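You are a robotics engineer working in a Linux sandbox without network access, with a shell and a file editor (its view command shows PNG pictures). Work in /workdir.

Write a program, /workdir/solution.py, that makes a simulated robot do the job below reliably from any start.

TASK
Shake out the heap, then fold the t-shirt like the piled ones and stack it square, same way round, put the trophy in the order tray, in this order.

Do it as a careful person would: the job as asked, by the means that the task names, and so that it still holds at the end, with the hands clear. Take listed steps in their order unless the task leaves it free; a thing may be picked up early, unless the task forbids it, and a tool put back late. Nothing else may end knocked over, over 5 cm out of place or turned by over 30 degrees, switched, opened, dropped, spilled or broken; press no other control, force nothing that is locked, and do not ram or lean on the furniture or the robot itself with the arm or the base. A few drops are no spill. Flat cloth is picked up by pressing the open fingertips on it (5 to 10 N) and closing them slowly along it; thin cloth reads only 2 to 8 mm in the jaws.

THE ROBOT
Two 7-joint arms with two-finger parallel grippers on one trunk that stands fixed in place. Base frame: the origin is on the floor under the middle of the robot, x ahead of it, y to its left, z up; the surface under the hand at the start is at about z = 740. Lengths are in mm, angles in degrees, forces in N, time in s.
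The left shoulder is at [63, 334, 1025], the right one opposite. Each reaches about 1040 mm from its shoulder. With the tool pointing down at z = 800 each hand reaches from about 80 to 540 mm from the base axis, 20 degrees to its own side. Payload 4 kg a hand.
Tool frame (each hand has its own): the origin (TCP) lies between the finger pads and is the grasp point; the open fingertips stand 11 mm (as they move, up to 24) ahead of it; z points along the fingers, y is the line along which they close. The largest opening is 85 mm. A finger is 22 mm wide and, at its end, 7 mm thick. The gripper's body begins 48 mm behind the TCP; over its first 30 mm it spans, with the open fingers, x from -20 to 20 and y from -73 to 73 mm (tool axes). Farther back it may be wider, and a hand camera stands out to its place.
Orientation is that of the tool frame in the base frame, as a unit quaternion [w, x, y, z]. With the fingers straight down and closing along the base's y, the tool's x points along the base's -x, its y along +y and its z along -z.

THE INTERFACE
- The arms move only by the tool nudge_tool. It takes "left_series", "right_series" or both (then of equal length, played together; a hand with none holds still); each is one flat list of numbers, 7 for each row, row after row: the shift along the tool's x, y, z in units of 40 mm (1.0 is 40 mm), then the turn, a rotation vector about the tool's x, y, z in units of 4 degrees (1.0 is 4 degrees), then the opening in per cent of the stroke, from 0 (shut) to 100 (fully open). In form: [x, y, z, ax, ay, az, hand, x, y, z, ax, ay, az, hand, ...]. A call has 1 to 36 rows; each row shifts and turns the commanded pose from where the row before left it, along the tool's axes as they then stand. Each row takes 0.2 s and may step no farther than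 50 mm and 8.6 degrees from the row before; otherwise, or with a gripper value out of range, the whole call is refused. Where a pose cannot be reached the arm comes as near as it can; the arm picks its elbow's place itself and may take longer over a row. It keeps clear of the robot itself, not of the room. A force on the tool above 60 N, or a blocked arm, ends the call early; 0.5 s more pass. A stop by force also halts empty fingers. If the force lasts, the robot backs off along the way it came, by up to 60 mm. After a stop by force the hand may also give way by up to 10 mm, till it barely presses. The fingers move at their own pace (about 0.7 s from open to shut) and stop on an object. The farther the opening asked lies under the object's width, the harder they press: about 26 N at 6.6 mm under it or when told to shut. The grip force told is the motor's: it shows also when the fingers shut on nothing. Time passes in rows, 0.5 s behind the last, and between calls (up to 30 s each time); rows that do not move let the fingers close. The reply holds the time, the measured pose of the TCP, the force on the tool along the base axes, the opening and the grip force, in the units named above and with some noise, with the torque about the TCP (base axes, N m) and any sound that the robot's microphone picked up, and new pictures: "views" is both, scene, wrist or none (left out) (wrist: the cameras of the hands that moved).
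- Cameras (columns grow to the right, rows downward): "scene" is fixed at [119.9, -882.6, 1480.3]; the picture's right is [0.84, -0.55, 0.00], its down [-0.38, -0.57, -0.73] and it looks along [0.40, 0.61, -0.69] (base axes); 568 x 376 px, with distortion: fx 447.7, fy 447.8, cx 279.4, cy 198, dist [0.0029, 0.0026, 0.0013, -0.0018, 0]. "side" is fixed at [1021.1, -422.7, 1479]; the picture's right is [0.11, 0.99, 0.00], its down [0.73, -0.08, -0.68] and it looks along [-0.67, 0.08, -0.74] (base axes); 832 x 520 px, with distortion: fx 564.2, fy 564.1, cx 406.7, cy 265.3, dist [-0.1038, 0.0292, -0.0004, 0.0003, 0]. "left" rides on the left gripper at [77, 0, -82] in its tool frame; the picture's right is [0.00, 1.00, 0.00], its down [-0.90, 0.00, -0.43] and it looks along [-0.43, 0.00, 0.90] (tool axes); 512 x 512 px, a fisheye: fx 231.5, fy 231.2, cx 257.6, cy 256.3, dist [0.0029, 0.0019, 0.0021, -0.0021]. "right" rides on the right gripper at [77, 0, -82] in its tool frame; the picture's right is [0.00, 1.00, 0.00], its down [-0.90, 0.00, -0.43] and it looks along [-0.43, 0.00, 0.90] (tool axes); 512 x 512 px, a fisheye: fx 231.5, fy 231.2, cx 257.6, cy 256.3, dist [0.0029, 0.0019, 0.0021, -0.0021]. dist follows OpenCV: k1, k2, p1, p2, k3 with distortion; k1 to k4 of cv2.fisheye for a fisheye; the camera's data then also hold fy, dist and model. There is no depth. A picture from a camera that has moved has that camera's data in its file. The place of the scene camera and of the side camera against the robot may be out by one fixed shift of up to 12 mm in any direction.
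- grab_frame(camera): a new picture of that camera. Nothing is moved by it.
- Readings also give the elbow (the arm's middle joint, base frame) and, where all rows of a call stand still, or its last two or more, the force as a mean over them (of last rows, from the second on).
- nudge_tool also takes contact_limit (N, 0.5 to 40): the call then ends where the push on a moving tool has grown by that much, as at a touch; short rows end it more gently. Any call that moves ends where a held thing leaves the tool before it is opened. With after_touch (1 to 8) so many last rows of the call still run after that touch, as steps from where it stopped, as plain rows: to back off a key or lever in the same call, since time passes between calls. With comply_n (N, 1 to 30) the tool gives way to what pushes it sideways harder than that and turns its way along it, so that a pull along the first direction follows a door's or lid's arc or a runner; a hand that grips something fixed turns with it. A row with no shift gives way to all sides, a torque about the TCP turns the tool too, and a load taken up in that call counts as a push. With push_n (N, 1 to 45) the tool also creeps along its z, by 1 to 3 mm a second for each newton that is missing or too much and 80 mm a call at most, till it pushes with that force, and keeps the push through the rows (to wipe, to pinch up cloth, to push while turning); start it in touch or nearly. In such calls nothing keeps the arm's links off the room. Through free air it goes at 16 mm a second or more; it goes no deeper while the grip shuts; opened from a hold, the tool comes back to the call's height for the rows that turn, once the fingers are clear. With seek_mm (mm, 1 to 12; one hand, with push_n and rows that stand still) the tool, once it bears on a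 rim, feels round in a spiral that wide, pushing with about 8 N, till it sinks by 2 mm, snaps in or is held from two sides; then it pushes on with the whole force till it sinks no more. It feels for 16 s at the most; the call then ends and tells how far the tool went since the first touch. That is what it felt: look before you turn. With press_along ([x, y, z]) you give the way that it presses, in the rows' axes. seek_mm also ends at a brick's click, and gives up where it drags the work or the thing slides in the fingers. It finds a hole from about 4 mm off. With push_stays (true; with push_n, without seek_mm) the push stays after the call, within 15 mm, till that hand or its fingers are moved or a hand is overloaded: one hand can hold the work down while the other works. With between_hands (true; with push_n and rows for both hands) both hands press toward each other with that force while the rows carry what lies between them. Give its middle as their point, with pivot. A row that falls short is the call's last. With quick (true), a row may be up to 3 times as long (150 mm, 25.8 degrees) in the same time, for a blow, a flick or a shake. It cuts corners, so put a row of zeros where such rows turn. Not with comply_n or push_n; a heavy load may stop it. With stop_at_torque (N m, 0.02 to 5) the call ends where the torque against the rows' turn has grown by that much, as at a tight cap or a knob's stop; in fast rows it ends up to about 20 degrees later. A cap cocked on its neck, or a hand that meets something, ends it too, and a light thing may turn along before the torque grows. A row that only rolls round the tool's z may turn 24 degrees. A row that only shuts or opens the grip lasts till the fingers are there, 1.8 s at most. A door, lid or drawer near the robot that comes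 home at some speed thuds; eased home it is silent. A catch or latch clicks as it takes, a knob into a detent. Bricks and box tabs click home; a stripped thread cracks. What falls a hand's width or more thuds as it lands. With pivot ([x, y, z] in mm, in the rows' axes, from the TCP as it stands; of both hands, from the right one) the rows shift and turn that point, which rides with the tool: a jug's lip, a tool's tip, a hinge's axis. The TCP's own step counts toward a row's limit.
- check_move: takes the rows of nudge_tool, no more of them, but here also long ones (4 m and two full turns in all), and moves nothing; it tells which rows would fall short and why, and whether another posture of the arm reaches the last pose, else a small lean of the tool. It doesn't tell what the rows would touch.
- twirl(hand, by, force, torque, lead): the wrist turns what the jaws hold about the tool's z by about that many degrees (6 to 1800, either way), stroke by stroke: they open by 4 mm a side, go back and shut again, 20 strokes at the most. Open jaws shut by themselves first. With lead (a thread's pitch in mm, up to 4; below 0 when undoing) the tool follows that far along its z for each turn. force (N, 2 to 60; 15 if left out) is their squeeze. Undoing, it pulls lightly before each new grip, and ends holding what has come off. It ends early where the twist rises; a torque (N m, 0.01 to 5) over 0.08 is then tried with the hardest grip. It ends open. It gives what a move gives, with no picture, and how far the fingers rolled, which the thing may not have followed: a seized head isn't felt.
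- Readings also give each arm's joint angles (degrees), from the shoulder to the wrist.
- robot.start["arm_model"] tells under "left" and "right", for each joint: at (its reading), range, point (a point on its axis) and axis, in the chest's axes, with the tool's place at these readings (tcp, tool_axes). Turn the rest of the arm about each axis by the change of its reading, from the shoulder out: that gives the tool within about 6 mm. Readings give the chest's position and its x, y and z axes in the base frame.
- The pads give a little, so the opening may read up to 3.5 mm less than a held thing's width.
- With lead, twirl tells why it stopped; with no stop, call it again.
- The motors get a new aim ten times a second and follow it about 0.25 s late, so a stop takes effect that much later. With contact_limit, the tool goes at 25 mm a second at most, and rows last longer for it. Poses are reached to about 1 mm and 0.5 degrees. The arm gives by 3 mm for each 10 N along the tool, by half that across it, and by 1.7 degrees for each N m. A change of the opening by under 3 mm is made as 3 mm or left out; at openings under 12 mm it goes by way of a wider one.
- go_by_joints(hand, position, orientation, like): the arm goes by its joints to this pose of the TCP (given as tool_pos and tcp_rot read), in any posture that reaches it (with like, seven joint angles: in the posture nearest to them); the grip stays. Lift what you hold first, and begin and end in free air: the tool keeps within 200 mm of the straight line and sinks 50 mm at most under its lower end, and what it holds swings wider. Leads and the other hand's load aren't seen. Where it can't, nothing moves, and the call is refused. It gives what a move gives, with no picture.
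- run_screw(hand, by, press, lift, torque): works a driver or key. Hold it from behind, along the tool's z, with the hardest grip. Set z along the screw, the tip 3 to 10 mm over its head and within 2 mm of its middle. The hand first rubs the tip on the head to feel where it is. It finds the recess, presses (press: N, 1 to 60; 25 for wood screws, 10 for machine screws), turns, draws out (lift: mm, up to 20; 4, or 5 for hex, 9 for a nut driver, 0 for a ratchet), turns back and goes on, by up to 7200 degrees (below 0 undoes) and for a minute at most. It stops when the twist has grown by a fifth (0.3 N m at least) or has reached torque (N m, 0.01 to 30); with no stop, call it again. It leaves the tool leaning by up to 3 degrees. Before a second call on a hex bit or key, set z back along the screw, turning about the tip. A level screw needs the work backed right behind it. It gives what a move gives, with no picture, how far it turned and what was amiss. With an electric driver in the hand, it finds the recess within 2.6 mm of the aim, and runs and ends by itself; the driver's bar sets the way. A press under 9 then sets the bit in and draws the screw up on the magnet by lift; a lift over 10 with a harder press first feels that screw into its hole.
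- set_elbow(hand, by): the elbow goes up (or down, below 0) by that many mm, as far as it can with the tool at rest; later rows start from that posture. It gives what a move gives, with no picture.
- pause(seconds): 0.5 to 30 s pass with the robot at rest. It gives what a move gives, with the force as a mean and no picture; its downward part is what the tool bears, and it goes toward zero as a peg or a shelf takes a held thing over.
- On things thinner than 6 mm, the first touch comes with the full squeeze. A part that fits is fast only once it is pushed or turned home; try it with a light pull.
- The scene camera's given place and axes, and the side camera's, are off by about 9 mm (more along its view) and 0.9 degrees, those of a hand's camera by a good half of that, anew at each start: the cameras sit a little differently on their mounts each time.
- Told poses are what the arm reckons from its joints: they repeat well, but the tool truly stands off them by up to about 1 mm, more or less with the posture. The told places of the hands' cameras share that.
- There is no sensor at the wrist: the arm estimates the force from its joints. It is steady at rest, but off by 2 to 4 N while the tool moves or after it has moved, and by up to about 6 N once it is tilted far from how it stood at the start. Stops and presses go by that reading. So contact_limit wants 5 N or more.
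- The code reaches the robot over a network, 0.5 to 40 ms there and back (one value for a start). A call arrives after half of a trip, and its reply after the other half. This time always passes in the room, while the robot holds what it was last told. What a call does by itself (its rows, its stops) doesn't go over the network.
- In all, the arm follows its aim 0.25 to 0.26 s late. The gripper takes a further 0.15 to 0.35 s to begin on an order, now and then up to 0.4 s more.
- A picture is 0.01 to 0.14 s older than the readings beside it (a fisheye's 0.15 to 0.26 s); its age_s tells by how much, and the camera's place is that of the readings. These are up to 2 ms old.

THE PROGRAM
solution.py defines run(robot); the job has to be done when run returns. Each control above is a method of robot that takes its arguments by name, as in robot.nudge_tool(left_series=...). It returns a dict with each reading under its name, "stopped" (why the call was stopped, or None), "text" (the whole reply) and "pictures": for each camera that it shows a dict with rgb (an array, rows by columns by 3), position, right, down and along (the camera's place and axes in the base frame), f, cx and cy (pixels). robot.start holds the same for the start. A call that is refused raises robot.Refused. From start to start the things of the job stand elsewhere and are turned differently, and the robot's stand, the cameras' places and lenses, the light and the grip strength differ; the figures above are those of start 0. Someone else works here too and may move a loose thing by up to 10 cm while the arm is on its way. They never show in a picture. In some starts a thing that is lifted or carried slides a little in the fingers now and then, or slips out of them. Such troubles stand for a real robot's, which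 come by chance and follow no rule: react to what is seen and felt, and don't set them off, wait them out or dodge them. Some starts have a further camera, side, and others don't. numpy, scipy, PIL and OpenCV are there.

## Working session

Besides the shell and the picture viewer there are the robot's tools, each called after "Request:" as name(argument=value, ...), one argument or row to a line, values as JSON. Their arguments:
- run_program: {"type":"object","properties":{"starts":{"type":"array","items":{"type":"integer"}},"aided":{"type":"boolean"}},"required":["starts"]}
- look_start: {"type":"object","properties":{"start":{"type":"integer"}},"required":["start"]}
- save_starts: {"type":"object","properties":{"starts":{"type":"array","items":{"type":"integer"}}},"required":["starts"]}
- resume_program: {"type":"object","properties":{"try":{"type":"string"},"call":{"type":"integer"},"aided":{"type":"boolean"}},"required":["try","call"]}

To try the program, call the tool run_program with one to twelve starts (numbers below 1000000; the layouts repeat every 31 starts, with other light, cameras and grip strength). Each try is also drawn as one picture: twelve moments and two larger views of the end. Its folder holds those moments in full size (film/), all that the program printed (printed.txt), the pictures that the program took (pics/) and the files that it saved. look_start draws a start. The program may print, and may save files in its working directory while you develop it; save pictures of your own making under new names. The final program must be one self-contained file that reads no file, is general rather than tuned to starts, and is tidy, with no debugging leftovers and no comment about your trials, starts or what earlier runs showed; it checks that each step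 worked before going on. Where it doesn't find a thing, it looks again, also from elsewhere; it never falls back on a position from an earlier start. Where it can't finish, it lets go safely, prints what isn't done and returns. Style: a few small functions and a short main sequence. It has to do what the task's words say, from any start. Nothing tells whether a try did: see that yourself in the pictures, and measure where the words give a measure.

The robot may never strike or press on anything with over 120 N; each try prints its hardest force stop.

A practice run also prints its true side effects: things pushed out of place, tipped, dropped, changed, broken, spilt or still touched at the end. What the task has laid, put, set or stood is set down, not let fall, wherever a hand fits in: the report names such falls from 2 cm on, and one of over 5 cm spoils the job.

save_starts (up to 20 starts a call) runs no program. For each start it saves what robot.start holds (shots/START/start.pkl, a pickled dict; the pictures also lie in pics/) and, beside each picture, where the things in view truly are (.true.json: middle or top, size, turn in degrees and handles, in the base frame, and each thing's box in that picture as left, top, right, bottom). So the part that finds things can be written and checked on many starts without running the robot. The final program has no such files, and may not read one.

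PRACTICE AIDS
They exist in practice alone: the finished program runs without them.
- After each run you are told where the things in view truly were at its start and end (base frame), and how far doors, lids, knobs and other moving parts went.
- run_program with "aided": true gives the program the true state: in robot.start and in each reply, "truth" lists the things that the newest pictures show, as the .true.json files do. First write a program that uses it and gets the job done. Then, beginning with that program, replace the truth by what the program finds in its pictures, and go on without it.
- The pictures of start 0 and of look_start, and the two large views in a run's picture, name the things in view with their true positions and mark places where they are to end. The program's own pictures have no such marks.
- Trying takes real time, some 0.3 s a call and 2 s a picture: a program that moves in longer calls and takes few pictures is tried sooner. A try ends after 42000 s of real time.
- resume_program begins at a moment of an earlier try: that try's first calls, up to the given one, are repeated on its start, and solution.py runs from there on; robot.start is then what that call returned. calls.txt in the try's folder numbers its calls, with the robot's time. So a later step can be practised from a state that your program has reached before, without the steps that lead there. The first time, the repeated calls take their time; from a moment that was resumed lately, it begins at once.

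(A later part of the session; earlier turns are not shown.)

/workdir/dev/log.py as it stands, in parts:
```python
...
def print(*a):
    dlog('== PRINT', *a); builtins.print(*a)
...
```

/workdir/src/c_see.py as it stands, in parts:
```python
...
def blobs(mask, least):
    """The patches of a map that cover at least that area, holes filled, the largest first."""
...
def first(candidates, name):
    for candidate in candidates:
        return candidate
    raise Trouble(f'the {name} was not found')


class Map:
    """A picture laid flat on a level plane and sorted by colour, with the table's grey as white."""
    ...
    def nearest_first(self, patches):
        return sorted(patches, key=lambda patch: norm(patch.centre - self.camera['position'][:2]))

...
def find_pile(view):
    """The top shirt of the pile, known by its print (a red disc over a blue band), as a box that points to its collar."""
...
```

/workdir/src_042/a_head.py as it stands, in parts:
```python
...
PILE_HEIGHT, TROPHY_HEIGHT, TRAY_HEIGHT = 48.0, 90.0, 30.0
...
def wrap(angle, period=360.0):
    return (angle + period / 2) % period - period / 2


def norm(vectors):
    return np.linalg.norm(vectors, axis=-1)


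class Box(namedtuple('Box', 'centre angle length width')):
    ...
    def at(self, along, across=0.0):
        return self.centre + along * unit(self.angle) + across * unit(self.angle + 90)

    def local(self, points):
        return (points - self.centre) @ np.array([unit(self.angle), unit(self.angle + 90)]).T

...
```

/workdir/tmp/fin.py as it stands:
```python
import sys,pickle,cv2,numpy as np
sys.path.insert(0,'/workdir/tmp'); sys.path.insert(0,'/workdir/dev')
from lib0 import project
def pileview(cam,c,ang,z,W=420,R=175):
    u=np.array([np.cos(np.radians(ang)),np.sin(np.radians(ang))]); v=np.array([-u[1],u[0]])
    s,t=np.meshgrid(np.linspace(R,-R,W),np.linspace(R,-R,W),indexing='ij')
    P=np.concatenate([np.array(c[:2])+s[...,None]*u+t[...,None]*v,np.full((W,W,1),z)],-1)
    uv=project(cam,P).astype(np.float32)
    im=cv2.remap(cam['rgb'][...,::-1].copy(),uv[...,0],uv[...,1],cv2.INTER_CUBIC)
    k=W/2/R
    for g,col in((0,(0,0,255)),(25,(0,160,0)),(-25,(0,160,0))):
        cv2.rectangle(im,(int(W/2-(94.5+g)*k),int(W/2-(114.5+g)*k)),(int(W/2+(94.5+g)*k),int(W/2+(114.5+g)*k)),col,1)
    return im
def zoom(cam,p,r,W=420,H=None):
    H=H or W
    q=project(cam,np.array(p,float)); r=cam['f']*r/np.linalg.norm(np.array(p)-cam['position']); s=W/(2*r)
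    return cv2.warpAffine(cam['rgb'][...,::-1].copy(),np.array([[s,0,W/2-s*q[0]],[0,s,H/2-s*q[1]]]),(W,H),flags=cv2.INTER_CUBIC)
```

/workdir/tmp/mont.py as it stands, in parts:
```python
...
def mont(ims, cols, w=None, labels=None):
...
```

View /workdir/runs/043_start1000/film.png

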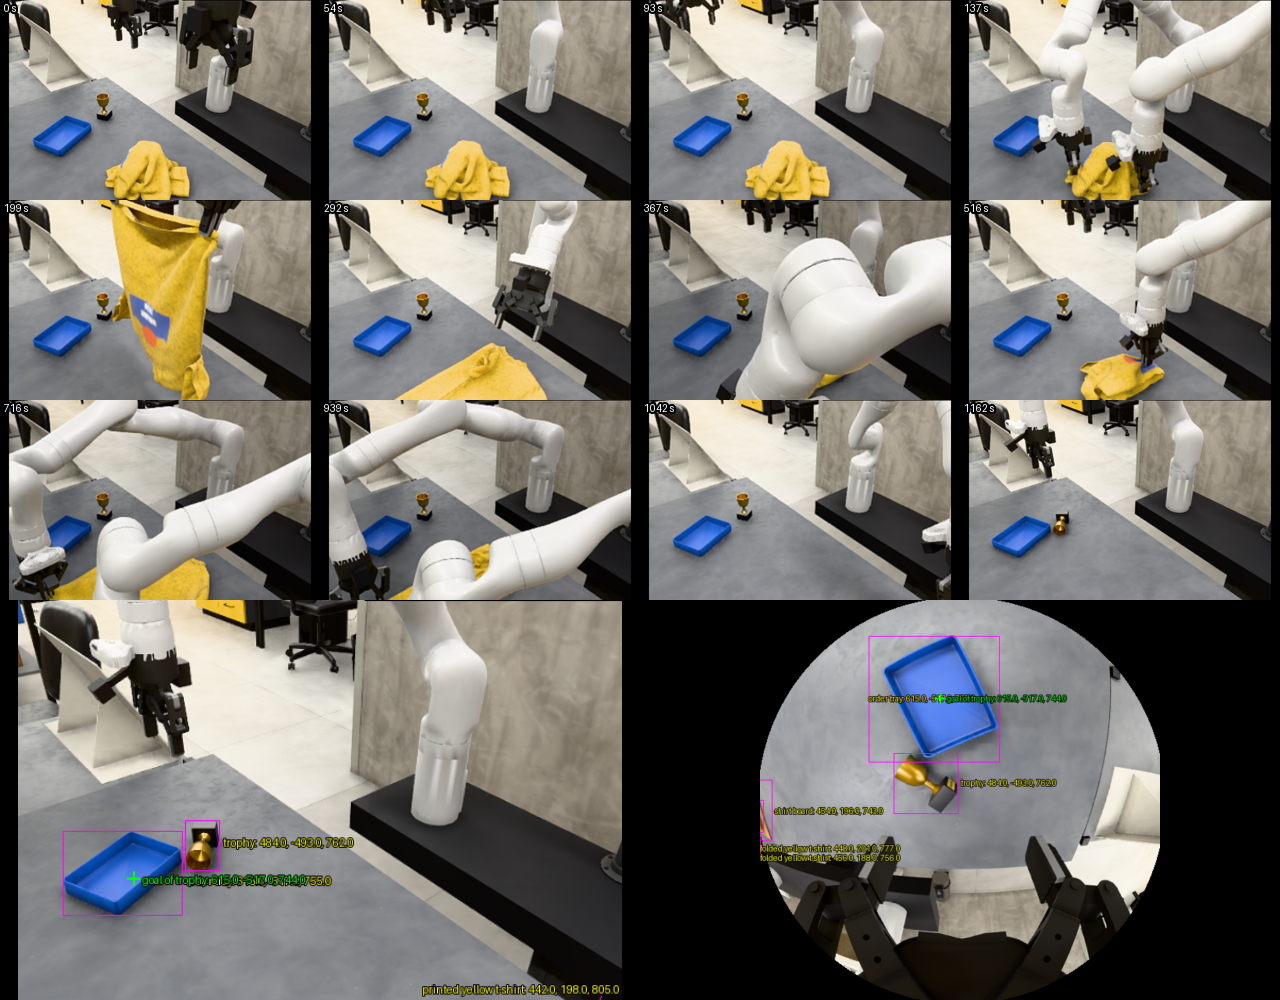

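```bash
cd /workdir; ls runs/043_start1000; ls runs/043_start1000/pics | tail -60; tail -120 runs/043_start1000/calls.txt | cut -c1-220
```

```text
calls.txt
film
film.png
pics
printed.txt
solution.py
425_right.json
425_right.png
437_left.json
437_left.png
441_right.json
441_right.png
444_right.json
444_right.png
454_left.json
454_left.png
456_right.json
456_right.png
465_left.json
465_left.png
469_right.json
469_right.png
472_right.json
472_right.png
475_right.json
475_right.png
483_right.json
483_right.png
486_right.json
486_right.png
489_right.json
489_right.png
492_right.json
492_right.png
498_right.json
498_right.png
501_right.json
501_right.png
504_right.json
504_right.png
507_right.json
507_right.png
512_right.json
512_right.png
515_right.json
515_right.png
518_right.json
518_right.png
521_right.json
521_right.png
526_right.json
526_right.png
529_right.json
529_right.png
532_right.json
532_right.png
535_right.json
535_right.png
540_right.json
540_right.png
543_right.json
543_right.png
547_right.json
547_right.png
550_right.json
550_right.png
380 979.8 s nudge_tool
381 982.5 s nudge_tool
382 986.4 s nudge_tool
383 987.5 s nudge_tool
384 989.7 s nudge_tool
385 995.5 s go_by_joints
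386 996.5 s pause
387 996.5 s grab_frame
388 999.5 s go_by_joints
389 1002.0 s go_by_joints
390 1003.0 s pause
391 1003.0 s grab_frame
392 1004.5 s go_by_joints
393 1005.5 s pause
394 1005.5 s grab_frame
395 1008.6 s go_by_joints
396 1016.0 s go_by_joints
397 1021.4 s go_by_joints
398 1023.3 s nudge_tool
399 1025.8 s nudge_tool
400 1028.4 s nudge_tool
401 1032.1 s nudge_tool
402 1036.8 s nudge_tool
403 1037.8 s pause
404 1037.8 s grab_frame
405 1039.0 s pause
406 1039.0 s grab_frame
407 1041.8 s nudge_tool
408 1042.5 s nudge_tool
409 1045.0 s nudge_tool
410 1049.4 s go_by_joints
411 1058.0 s go_by_joints
412 1060.8 s go_by_joints
413 1061.8 s pause
414 1061.8 s grab_frame
415 1065.0 s go_by_joints
416 1066.3 s go_by_joints
417 1067.3 s pause
418 1067.3 s grab_frame
419 1070.5 s go_by_joints
420 1071.5 s pause
421 1071.5 s grab_frame
422 1073.4 s nudge_tool
423 1074.4 s pause
424 1074.4 s grab_frame
425 1077.3 s nudge_tool
426 1078.6 s nudge_tool
427 1079.9 s nudge_tool
428 1081.0 s nudge_tool
429 1082.6 s nudge_tool
430 1084.8 s go_by_joints
431 1085.8 s pause
432 1085.8 s grab_frame
433 1088.3 s go_by_joints
434 1089.3 s pause
435 1089.4 s grab_frame
436 1091.9 s go_by_joints
437 1093.0 s pause
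438 1093.0 s grab_frame
439 1094.8 s nudge_tool
440 1095.8 s pause
441 1095.8 s grab_frame
442 1096.7 s nudge_tool
443 1098.2 s nudge_tool
444 1100.2 s go_by_joints
445 1101.2 s pause
446 1101.2 s grab_frame
447 1103.8 s go_by_joints
448 1104.8 s pause
449 1104.9 s grab_frame
450 1107.5 s go_by_joints
451 1108.5 s pause
452 1108.5 s grab_frame
453 1110.4 s nudge_tool
454 1111.4 s pause
455 1111.4 s grab_frame
456 1112.2 s nudge_tool
457 1113.8 s nudge_tool
458 1115.8 s go_by_joints
459 1116.8 s pause
460 1116.8 s grab_frame
461 1119.5 s go_by_joints
462 1120.5 s pause
463 1120.5 s grab_frame
464 1123.1 s go_by_joints
465 1124.2 s pause
466 1124.2 s grab_frame
467 1126.0 s nudge_tool
468 1127.0 s pause
469 1127.0 s grab_frame
470 1127.8 s nudge_tool
471 1129.4 s nudge_tool
472 1131.5 s go_by_joints
473 1132.5 s pause
474 1132.5 s grab_frame
475 1135.2 s go_by_joints
476 1136.2 s pause
477 1136.2 s grab_frame
478 1139.6 s go_by_joints
479 1140.6 s pause
480 1140.6 s grab_frame
481 1142.5 s nudge_tool
482 1143.5 s pause
483 1143.5 s grab_frame
484 1144.3 s nudge_tool
485 1145.8 s nudge_tool
486 1147.8 s go_by_joints
487 1148.8 s pause
488 1148.8 s grab_frame
489 1151.5 s go_by_joints
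490 1152.5 s pause
491 1152.5 s grab_frame
492 1155.2 s go_by_joints
493 1156.2 s pause
494 1156.2 s grab_frame
495 1158.0 s nudge_tool
496 1159.0 s pause
497 1159.0 s grab_frame
498 1159.8 s nudge_tool
499 1161.5 s nudge_tool
```

```bash
cd /workdir; cat runs/043_start1000/printed.txt | cut -c1-200; cat runs/043_start1000/pics/465_left.json; ls runs/043_start1000/film; sed -n 1,40p dev/lib0.py; cat tmp/mont.py dev/mont.py 2>/dev/null; cat dev/log.py
```

```text
Trying again: the shirt does not lie square on the pile
Trying again: a pinch caught too little cloth
Trying again: stopped in row 2 (right hand): the held thing left the tool; the commanded pose is now the measured one
Trying again: the trophy was not found
Trying again: the trophy was not found
Trying again: the trophy was not found
Trying again: the trophy was not found
Trying again: the trophy was not found
Not done: put the trophy in the order tray (the trophy is not in the tray)
{"position": [448.1, 202.8, 1174.6], "right": [0.0004, -1.0, 0.0009], "down": [-0.902, 0.0, 0.4317], "along": [-0.4317, -0.0011, -0.902], "f": 231.5, "cx": 257.6, "cy": 256.3, "fy": 231.2, "dist": [0.0029, 0.0019, 0.0021, -0.0021], "model": "fisheye", "age_s": 0.203}00_0s.png
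01_54s.png
02_93s.png
03_137s.png
04_199s.png
05_292s.png
06_367s.png
07_516s.png
08_716s.png
09_939s.png
10_1042s.png
11_1162s.png
import time, pickle
import numpy as np, cv2
from scipy.spatial.transform import Rotation as Rot, Slerp

TABLE = 740.0
HANDS = ('left', 'right')
DOWN = np.diag([-1.0, 1.0, -1.0])

def rot(axis, deg):
    a = np.asarray(axis, float)
    return Rot.from_rotvec(a / np.linalg.norm(a) * np.radians(deg)).as_matrix()

def tool(yaw=0.0, lean=0.0, toward=None):
    R = rot([0, 0, 1], yaw) @ DOWN
    if lean:
        t = np.radians(yaw if toward is None else toward)
        R = rot([np.sin(t), -np.cos(t), 0], lean) @ R
    return R

class Bot:
    def __init__(s, robot):
        s.r = robot
        s.last = robot.start
        s.grip = {h: 100.0 if robot.start[h + '_gripper_width'] > 80 else (0.0 if robot.start[h+'_gripper_force']>3 else robot.start[h + '_gripper_width']/0.85) for h in HANDS}
        s.n = 0
        s.t0 = time.time()
    def pose(s, h):
        w, x, y, z = s.last[h + '_tcp_rot']
        return np.array(s.last[h + '_tool_pos'], float), Rot.from_quat([x, y, z, w]).as_matrix()
    def log(s, tag):
        l = s.last
        print(f"[{tag}] t={l['time_s']:.1f} real={time.time()-s.t0:.0f} stop={l['stopped']}", *(f"| {h[0]} {l[h+'_tool_pos']} F{l[h+'_wrist_force']} w{l[h+'_gripper_width']} g{l[h+'_gripper_force']}" for h in HANDS), flush=True)
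        for t in l.get('truth') or []:
            if t['name'].startswith('printed'):
                print('    ', {k: v for k, v in t.items() if k not in ('name', 'box')})
                break
    def rows(s, h, path):
        p, R = s.pose(h)
        out = []
        for q, Q, g in path:
import sys, cv2, numpy as np
def mont(ims, cols, w=None, labels=None):
    out=[]
    w=w or ims[0].shape[1]
    ims=[cv2.resize(i,(w,int(i.shape[0]*w/i.shape[1])),interpolation=cv2.INTER_AREA if i.shape[1]>w else cv2.INTER_CUBIC) for i in ims]
    h=max(i.shape[0] for i in ims)
    rows=(len(ims)+cols-1)//cols
    M=np.zeros((rows*h,cols*w,3),np.uint8)
    for k,i in enumerate(ims):
        if i.ndim==2: i=cv2.cvtColor(i,cv2.COLOR_GRAY2BGR)
        r,c=divmod(k,cols)
        M[r*h:r*h+i.shape[0],c*w:(c+1)*w]=i
        if labels: cv2.putText(M,str(labels[k]),(c*w+4,r*h+16),0,0.5,(0,0,255),2)
    return M
if __name__=='__main__':
    import os
    out=sys.argv[1]; cols=int(sys.argv[2]); w=int(sys.argv[3]); fs=sys.argv[4:]
    cv2.imwrite(out,mont([cv2.imread(f) for f in fs],cols,w,['/'.join(f.replace('/pics','').split('/')[-2:])[:-4] for f in fs]))


# ======== development logging (not part of the final program)
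import builtins, pickle, time, traceback
def dlog(*a):
    with open('log.txt', 'a') as f:
        builtins.print(*a, file=f)
def print(*a):
    dlog('== PRINT', *a); builtins.print(*a)
np.set_printoptions(precision=0, suppress=True, linewidth=200)
T0 = time.time()
def _state(self, tag):
    l = self.reply
    dlog(f"[{tag}] t={l['time_s']:.1f} real={time.time()-T0:.0f} {l['stopped'] or ''}", *(f"| {h[0]} {(self.measured(h,0)[:3]-[0,0,TABLE]).round().astype(int).tolist()} F{np.round(l[h+'_wrist_force']).astype(int).tolist()} w{l[h+'_gripper_width']} J{np.round(l[h+'_joint angles']).astype(int).tolist()}".replace(', ', ',') for h in HANDS))
def _wrap_play(f):
    def g(self, rows, **o):
        f(self, rows, **o)
        names = [fr.name for fr in traceback.extract_stack()[:-1] if fr.name not in ('g', 'move', 'carry')]
        _state(self, names[-1] + f' {len(next(iter(rows.values())))}r')
        if 'short' in self.reply['text'] or 'reach' in self.reply['text']: dlog('   TEXT', [x for x in self.reply['text'].split('\n') if 'short' in x or 'reach' in x])
    return g
Arms.play = _wrap_play(Arms.play)
_count = [0]
TRUTH = {}
def _picture(self, hand):
    self.reply = self.robot.pause(seconds=0.5)
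    r = self.robot.grab_frame(camera=hand)
    camera = dict(r['pictures'][hand])
    camera['position'] = camera['position'] + self.pose(hand)[1] @ self.camera_shift[hand]
    _count[0] += 1
    pickle.dump({'pics': {hand: camera}, 'truth': r.get('truth') or []}, open(f'p{_count[0]:02d}.pkl', 'wb'))
    for t in r.get('truth') or []:
        if not (t['name'].startswith('folded') and t['centre'][2] < 765): TRUTH[t['name'].split()[0]] = t
    dlog(f"<p{_count[0]:02d} {hand} t={self.reply['time_s']:.1f} real={time.time()-T0:.0f}>")
    return camera
Arms.picture = _picture
def _trace(name, show=None):
    f = globals()[name]
    def g(*a, **k):
        if not show: dlog('==', name, *[x for x in a if isinstance(x, (int, float, bool, np.floating, np.bool_))])
        try:
            r = f(*a, **k)
        except Exception as e:
            dlog('!!', name, repr(e)[:300]); raise
        if show: dlog('   ', name, show(r))
        return r
    globals()[name] = g
_box = lambda b: b and f'{b.centre} {b.angle:.1f} {b.length:.0f}x{b.width:.0f}'
_tr = lambda k: {x: v for x, v in TRUTH.get(k, {}).items() if x in ('centre', 'top', 'yaw', 'own_corners', 'neck', 'top_z')}
for _n in ('spread', 'fetch', 'hang_by_hem', 'put_down', 'draw_off_pile', 'fold_side', 'fold_across', 'stack', 'check_stack', 'take_trophy', 'near_tray'):
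    _trace(_n)
_trace('find_pile', lambda b: f"{_box(b)} {_tr('folded')}")
_trace('find_tray', lambda b: f"{_box(b)} {_tr('order')}")
_trace('find_trophy', lambda b: f"{b.centre} {b.area} {roundness(b):.2f} {_tr('trophy')}")
_trace('find_shirt', lambda b: f"{b.centre} area {b.area} print {b.face_up} box {_box(square_up(b.outline, 0.0))} {_tr('printed')}".replace('.0,', ',').replace('.0]', ']'))
_trace('find_hem', _box)
_trace('lies_flat', str)
_choose = Table.choose_lane
def _choose2(self):
    _choose(self); dlog('lane', self.lane, 'collar_x', self.collar_x, 'left_end', round(self.left_end), 'shift', self.arms.camera_shift)
Table.choose_lane = _choose2
_run = run
def run(robot):
    jump = robot.go_by_joints
    try:
        _run(robot)
        dlog('END OK')
    except Exception:
        dlog('END EXC', traceback.format_exc()[-900:])
    for hand, place in (('right', TRUTH.get('order', {}).get('top', (560, -430))), ('left', TRUTH.get('folded', {}).get('centre', (480, 200)))):
        try:
            a = Arms(robot); a.reply = robot.pause(seconds=0.5); a.goal = {h: a.measured(h, 100.0) for h in HANDS}
            if min(a.goal[h][2] for h in HANDS) > TABLE + 150: a.look(hand, np.array(place[:2], float), 250.0)
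        except Exception as e:
            dlog('final look', repr(e))
```

```bash
cd /workdir; cat > tmp/u.py <<'E'
# u.py RUN cols w [all] [starts]: piles after each stacking of unaided runs
import sys,json,glob,cv2,numpy as np
sys.path.insert(0,'/workdir/tmp'); sys.path.insert(0,'/workdir/dev')
from fin import pileview
from mont import mont
exec(''.join(open(f'/workdir/src/{f}.py').read() for f in ('a_head','b_arms','c_see','d_shirt','e_steps')))
np.set_printoptions(precision=0,suppress=True,linewidth=200)
def load(f):
    c={k:(np.array(v) if isinstance(v,list) else v) for k,v in json.load(open(f[:-4]+'.json')).items()}
    c['rgb']=cv2.imread(f)[...,::-1].copy(); return c
def stackings(d):
    fs=sorted(glob.glob(d+'/pics/*_left.png'),key=lambda f:int(f.split('/')[-1].split('_')[0])); out=[]; looks=[]
    for i,f in enumerate(fs):
        j=json.load(open(f[:-4]+'.json'))
        if i>5 and j['position'][2]<1000 and abs(j['right'][0])>0.8 and j['position'][1]>100 and j['position'][2]>880 and i+1<len(fs):
            chk=load(fs[i+1])
            for g in fs[i-1::-1]:
                c=load(g)
                if norm(c['position']-chk['position'])<50: out.append((g,fs[i+1])); break
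    return out
if __name__=='__main__':
    ims=[];lab=[]; args=sys.argv[4:]; every='all' in args; args=[a for a in args if a!='all']
    for d in [f'/workdir/runs/{sys.argv[1]}_start{a}' for a in args] or sorted(glob.glob(f'/workdir/runs/{sys.argv[1]}_start*')):
        S=stackings(d)
        for k,(a,b) in enumerate(S):
            pile=find_pile(Map(load(a),PILE_HEIGHT)); cam=load(b)
            try:
                top=find_pile(Map(cam,PILE_HEIGHT+30)); tp=f'chest {pile.local(top.at(40))-[47,0]} a {wrap(top.angle-pile.angle):.1f}'
            except Trouble: tp='no print'
            v=Map(cam,PILE_HEIGHT+4); L=pile.local(v.nearest_first(blobs(v.coloured,20000))[0].outline)
            print(d[-4:],k,b[-12:],tp,'sil',L.min(0),L.max(0))
            if every or k==len(S)-1: ims.append(pileview(cam,pile.centre,pile.angle,803,int(sys.argv[3]),160)); lab.append(f'{d[-4:]}.{k}')
    cv2.imwrite('/workdir/tmp/a.jpg',mont(ims,int(sys.argv[2]),int(sys.argv[3]),lab))
E
python3 tmp/u.py 043 5 360 all
```

```text
1000 0 216_left.png chest [  5. -29.] a -8.5 sil [-119. -109.] [131.  95.]
1000 1 465_left.png chest [14. -9.] a 0.4 sil [-121. -105.] [131. 101.]
1001 0 209_left.png chest [-7. -7.] a -2.6 sil [-136. -109.] [135.  99.]
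1002 0 212_left.png chest [  5. -14.] a -4.7 sil [-119. -105.] [133.  95.]
1003 0 198_left.png chest [14. 10.] a 2.7 sil [-122. -107.] [134. 102.]
1004 0 248_left.png chest [11. -5.] a -1.1 sil [-120. -103.] [130. 101.]
1005 0 223_left.png chest [ 3. -5.] a 1.3 sil [-120. -105.] [132.  95.]
1006 0 224_left.png chest [19. -2.] a 1.1 sil [-121. -106.] [132. 108.]
1007 0 248_left.png chest [ 4. -2.] a 1.7 sil [-119. -104.] [132.  96.]
1008 0 209_left.png chest [ 4. -9.] a -1.9 sil [-120. -104.] [129. 103.]
1009 0 225_left.png chest [ 16. -18.] a -3.3 sil [-119. -106.] [131.  98.]
1010 0 212_left.png chest [6. 3.] a 0.7 sil [-120. -110.] [130. 101.]
1011 0 208_left.png chest [-3. -1.] a 1.6 sil [-120. -105.] [131. 115.]
1011 1 417_left.png chest [-5. -6.] a -2.6 sil [-120. -106.] [131. 103.]
```

View /workdir/tmp/a.jpg

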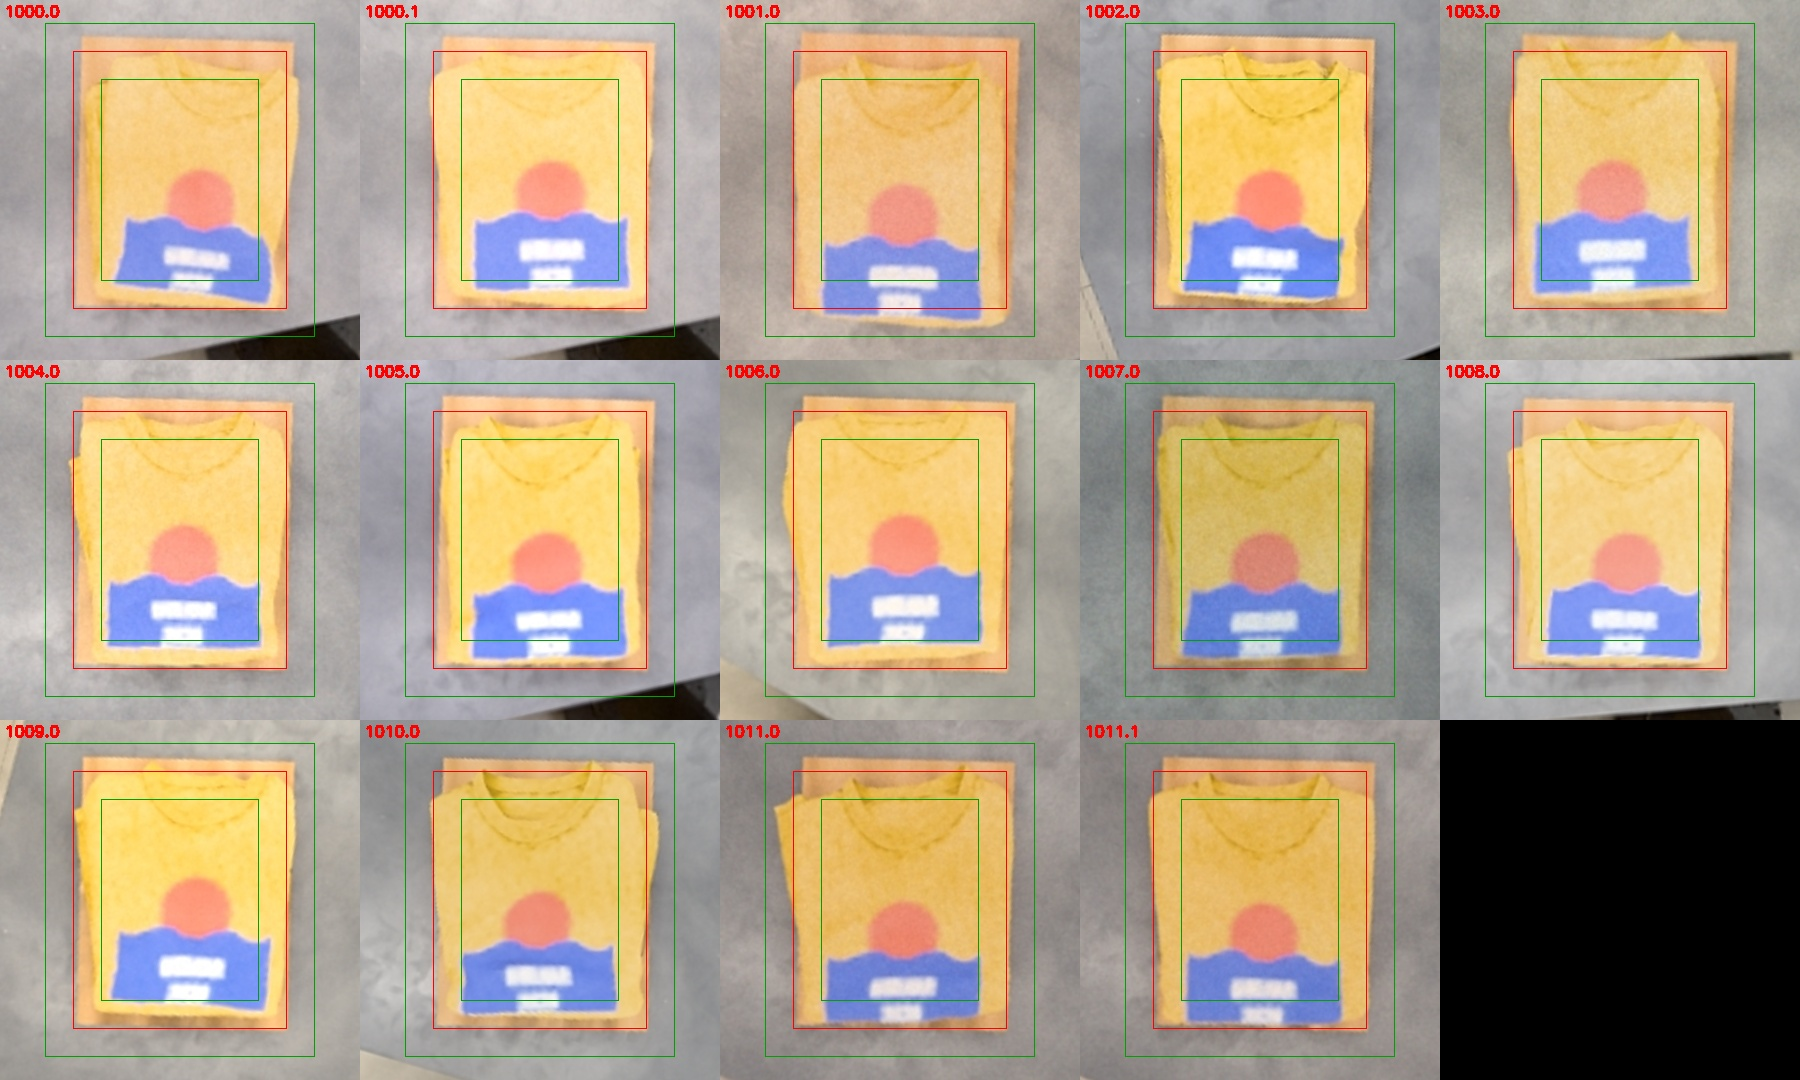

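```bash
cd /workdir; cat > tmp/us.py <<'E'
# us.py RUN cols w start[:first[:last]] ... : top views of the lane from unaided pictures
import sys
sys.path.insert(0,'/workdir/tmp')
from u import *
ims=[];lab=[]; w=int(sys.argv[3])
for a in sys.argv[4:]:
    s,*r=a.split(':'); d=f'/workdir/runs/{sys.argv[1]}_start{s}'; r=[int(x) for x in r]+[0,9999][len(r):]
    fs=sorted(glob.glob(d+'/pics/*_left.png')+glob.glob(d+'/pics/*_right.png'),key=lambda f:int(f.split('/')[-1].split('_')[0])); got=[]
    for i,f in enumerate(fs):
        n=int(f.split('/')[-1].split('_')[0]); c=load(f); p=c['position']
        if r[0]<=n<=r[1] and 1150<p[2]<1168:
            if got and got[-1][0]==i-1: got.pop()
            got.append((i,n,c))
    for i,n,c in got:
        v=Map(c,8.); b=v.nearest_first(blobs(v.coloured,16000)); cen=b[0].centre if b and norm(b[0].centre-c['position'][:2])<60 else c['position'][:2]
        ims.append(pileview(c,cen,0,748,w,270)); lab.append(f'{s} {n}')
cv2.imwrite('/workdir/tmp/a.jpg',mont(ims,int(sys.argv[2]),w,lab)); print(lab)
E
python3 tmp/us.py 043 4 450 1002:100 1009:115 1000:100:216
```

```text
['1002 108', '1002 143', '1002 169', '1002 189', '1009 147', '1009 182', '1009 202', '1000 108', '1000 143', '1000 173', '1000 194']
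```

View /workdir/tmp/a.jpg

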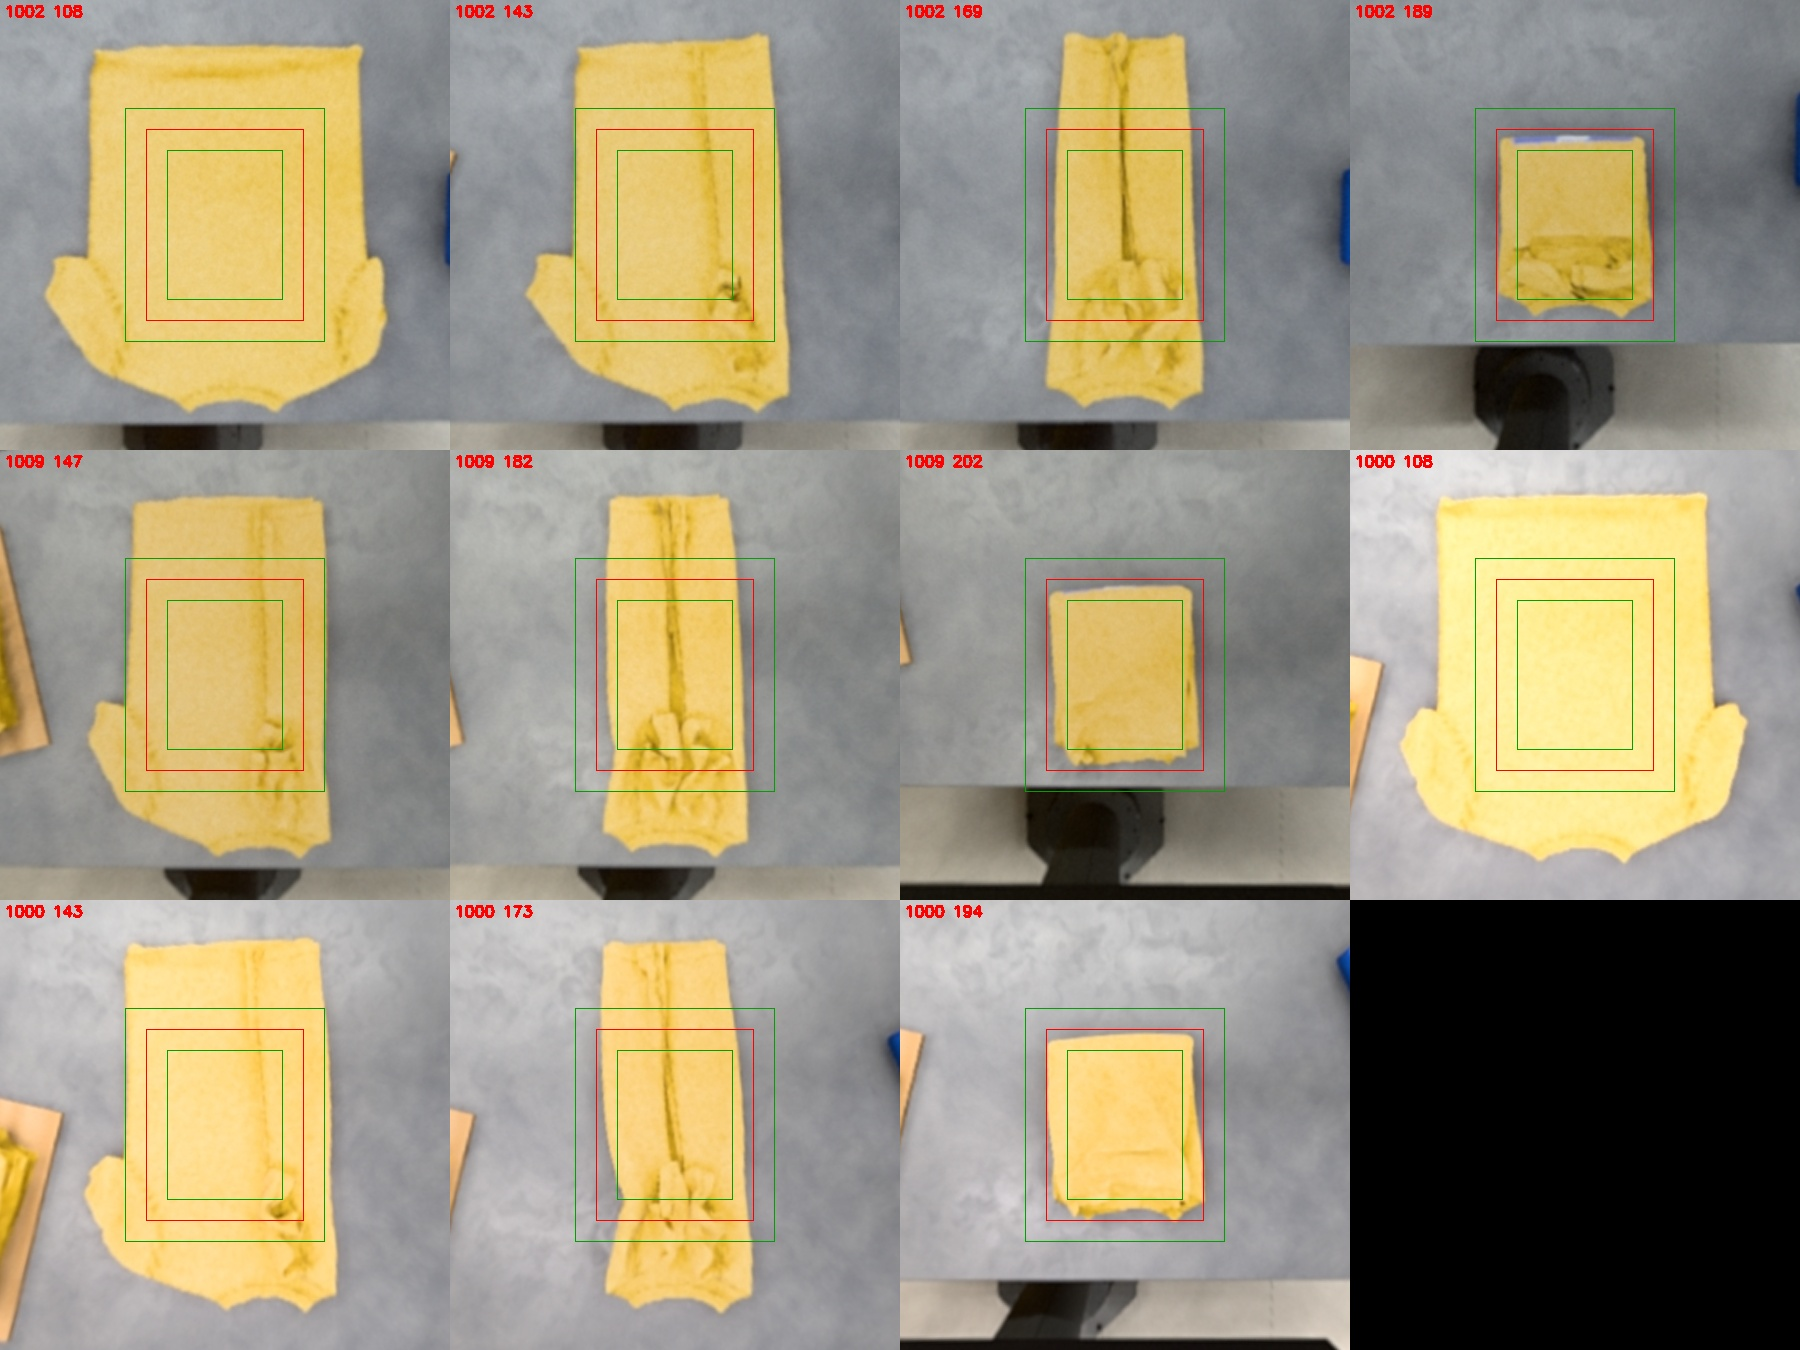

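```bash
cd /workdir; python3 tmp/us.py 043 6 300 1001:160 1003:150 1004:200 1005:175 1006:175 1007:200 1008:165 1010:165 1011:160:208 1011:370 1000:410; cp tmp/a.jpg tmp/b.jpg; ls runs/043_start1001/pics/*.png | sort -t/ -k4 -n | tail -12; python3 dev/mont.py tmp/a.jpg 3 600 runs/043_start1000/pics/{472,475,483,486,489,492}_right.png 2>/dev/null || python3 tmp/mont.py tmp/a.jpg 3 600 runs/043_start1000/pics/{472,475,483,486,489,492}_right.png
```

```text
['1001 166', '1001 186', '1003 155', '1003 175', '1004 202', '1004 223', '1005 180', '1005 200', '1006 178', '1006 198', '1007 206', '1007 226', '1008 166', '1008 186', '1010 166', '1010 186', '1011 165', '1011 185', '1011 377', '1011 396', '1000 425', '1000 444']
runs/043_start1001/pics/179_left.png
runs/043_start1001/pics/183_right.png
runs/043_start1001/pics/186_right.png
runs/043_start1001/pics/198_left.png
runs/043_start1001/pics/200_right.png
runs/043_start1001/pics/209_left.png
runs/043_start1001/pics/213_right.png
runs/043_start1001/pics/216_right.png
runs/043_start1001/pics/219_right.png
runs/043_start1001/pics/225_right.png
runs/043_start1001/pics/233_right.png
runs/043_start1001/pics/235_right.png
```

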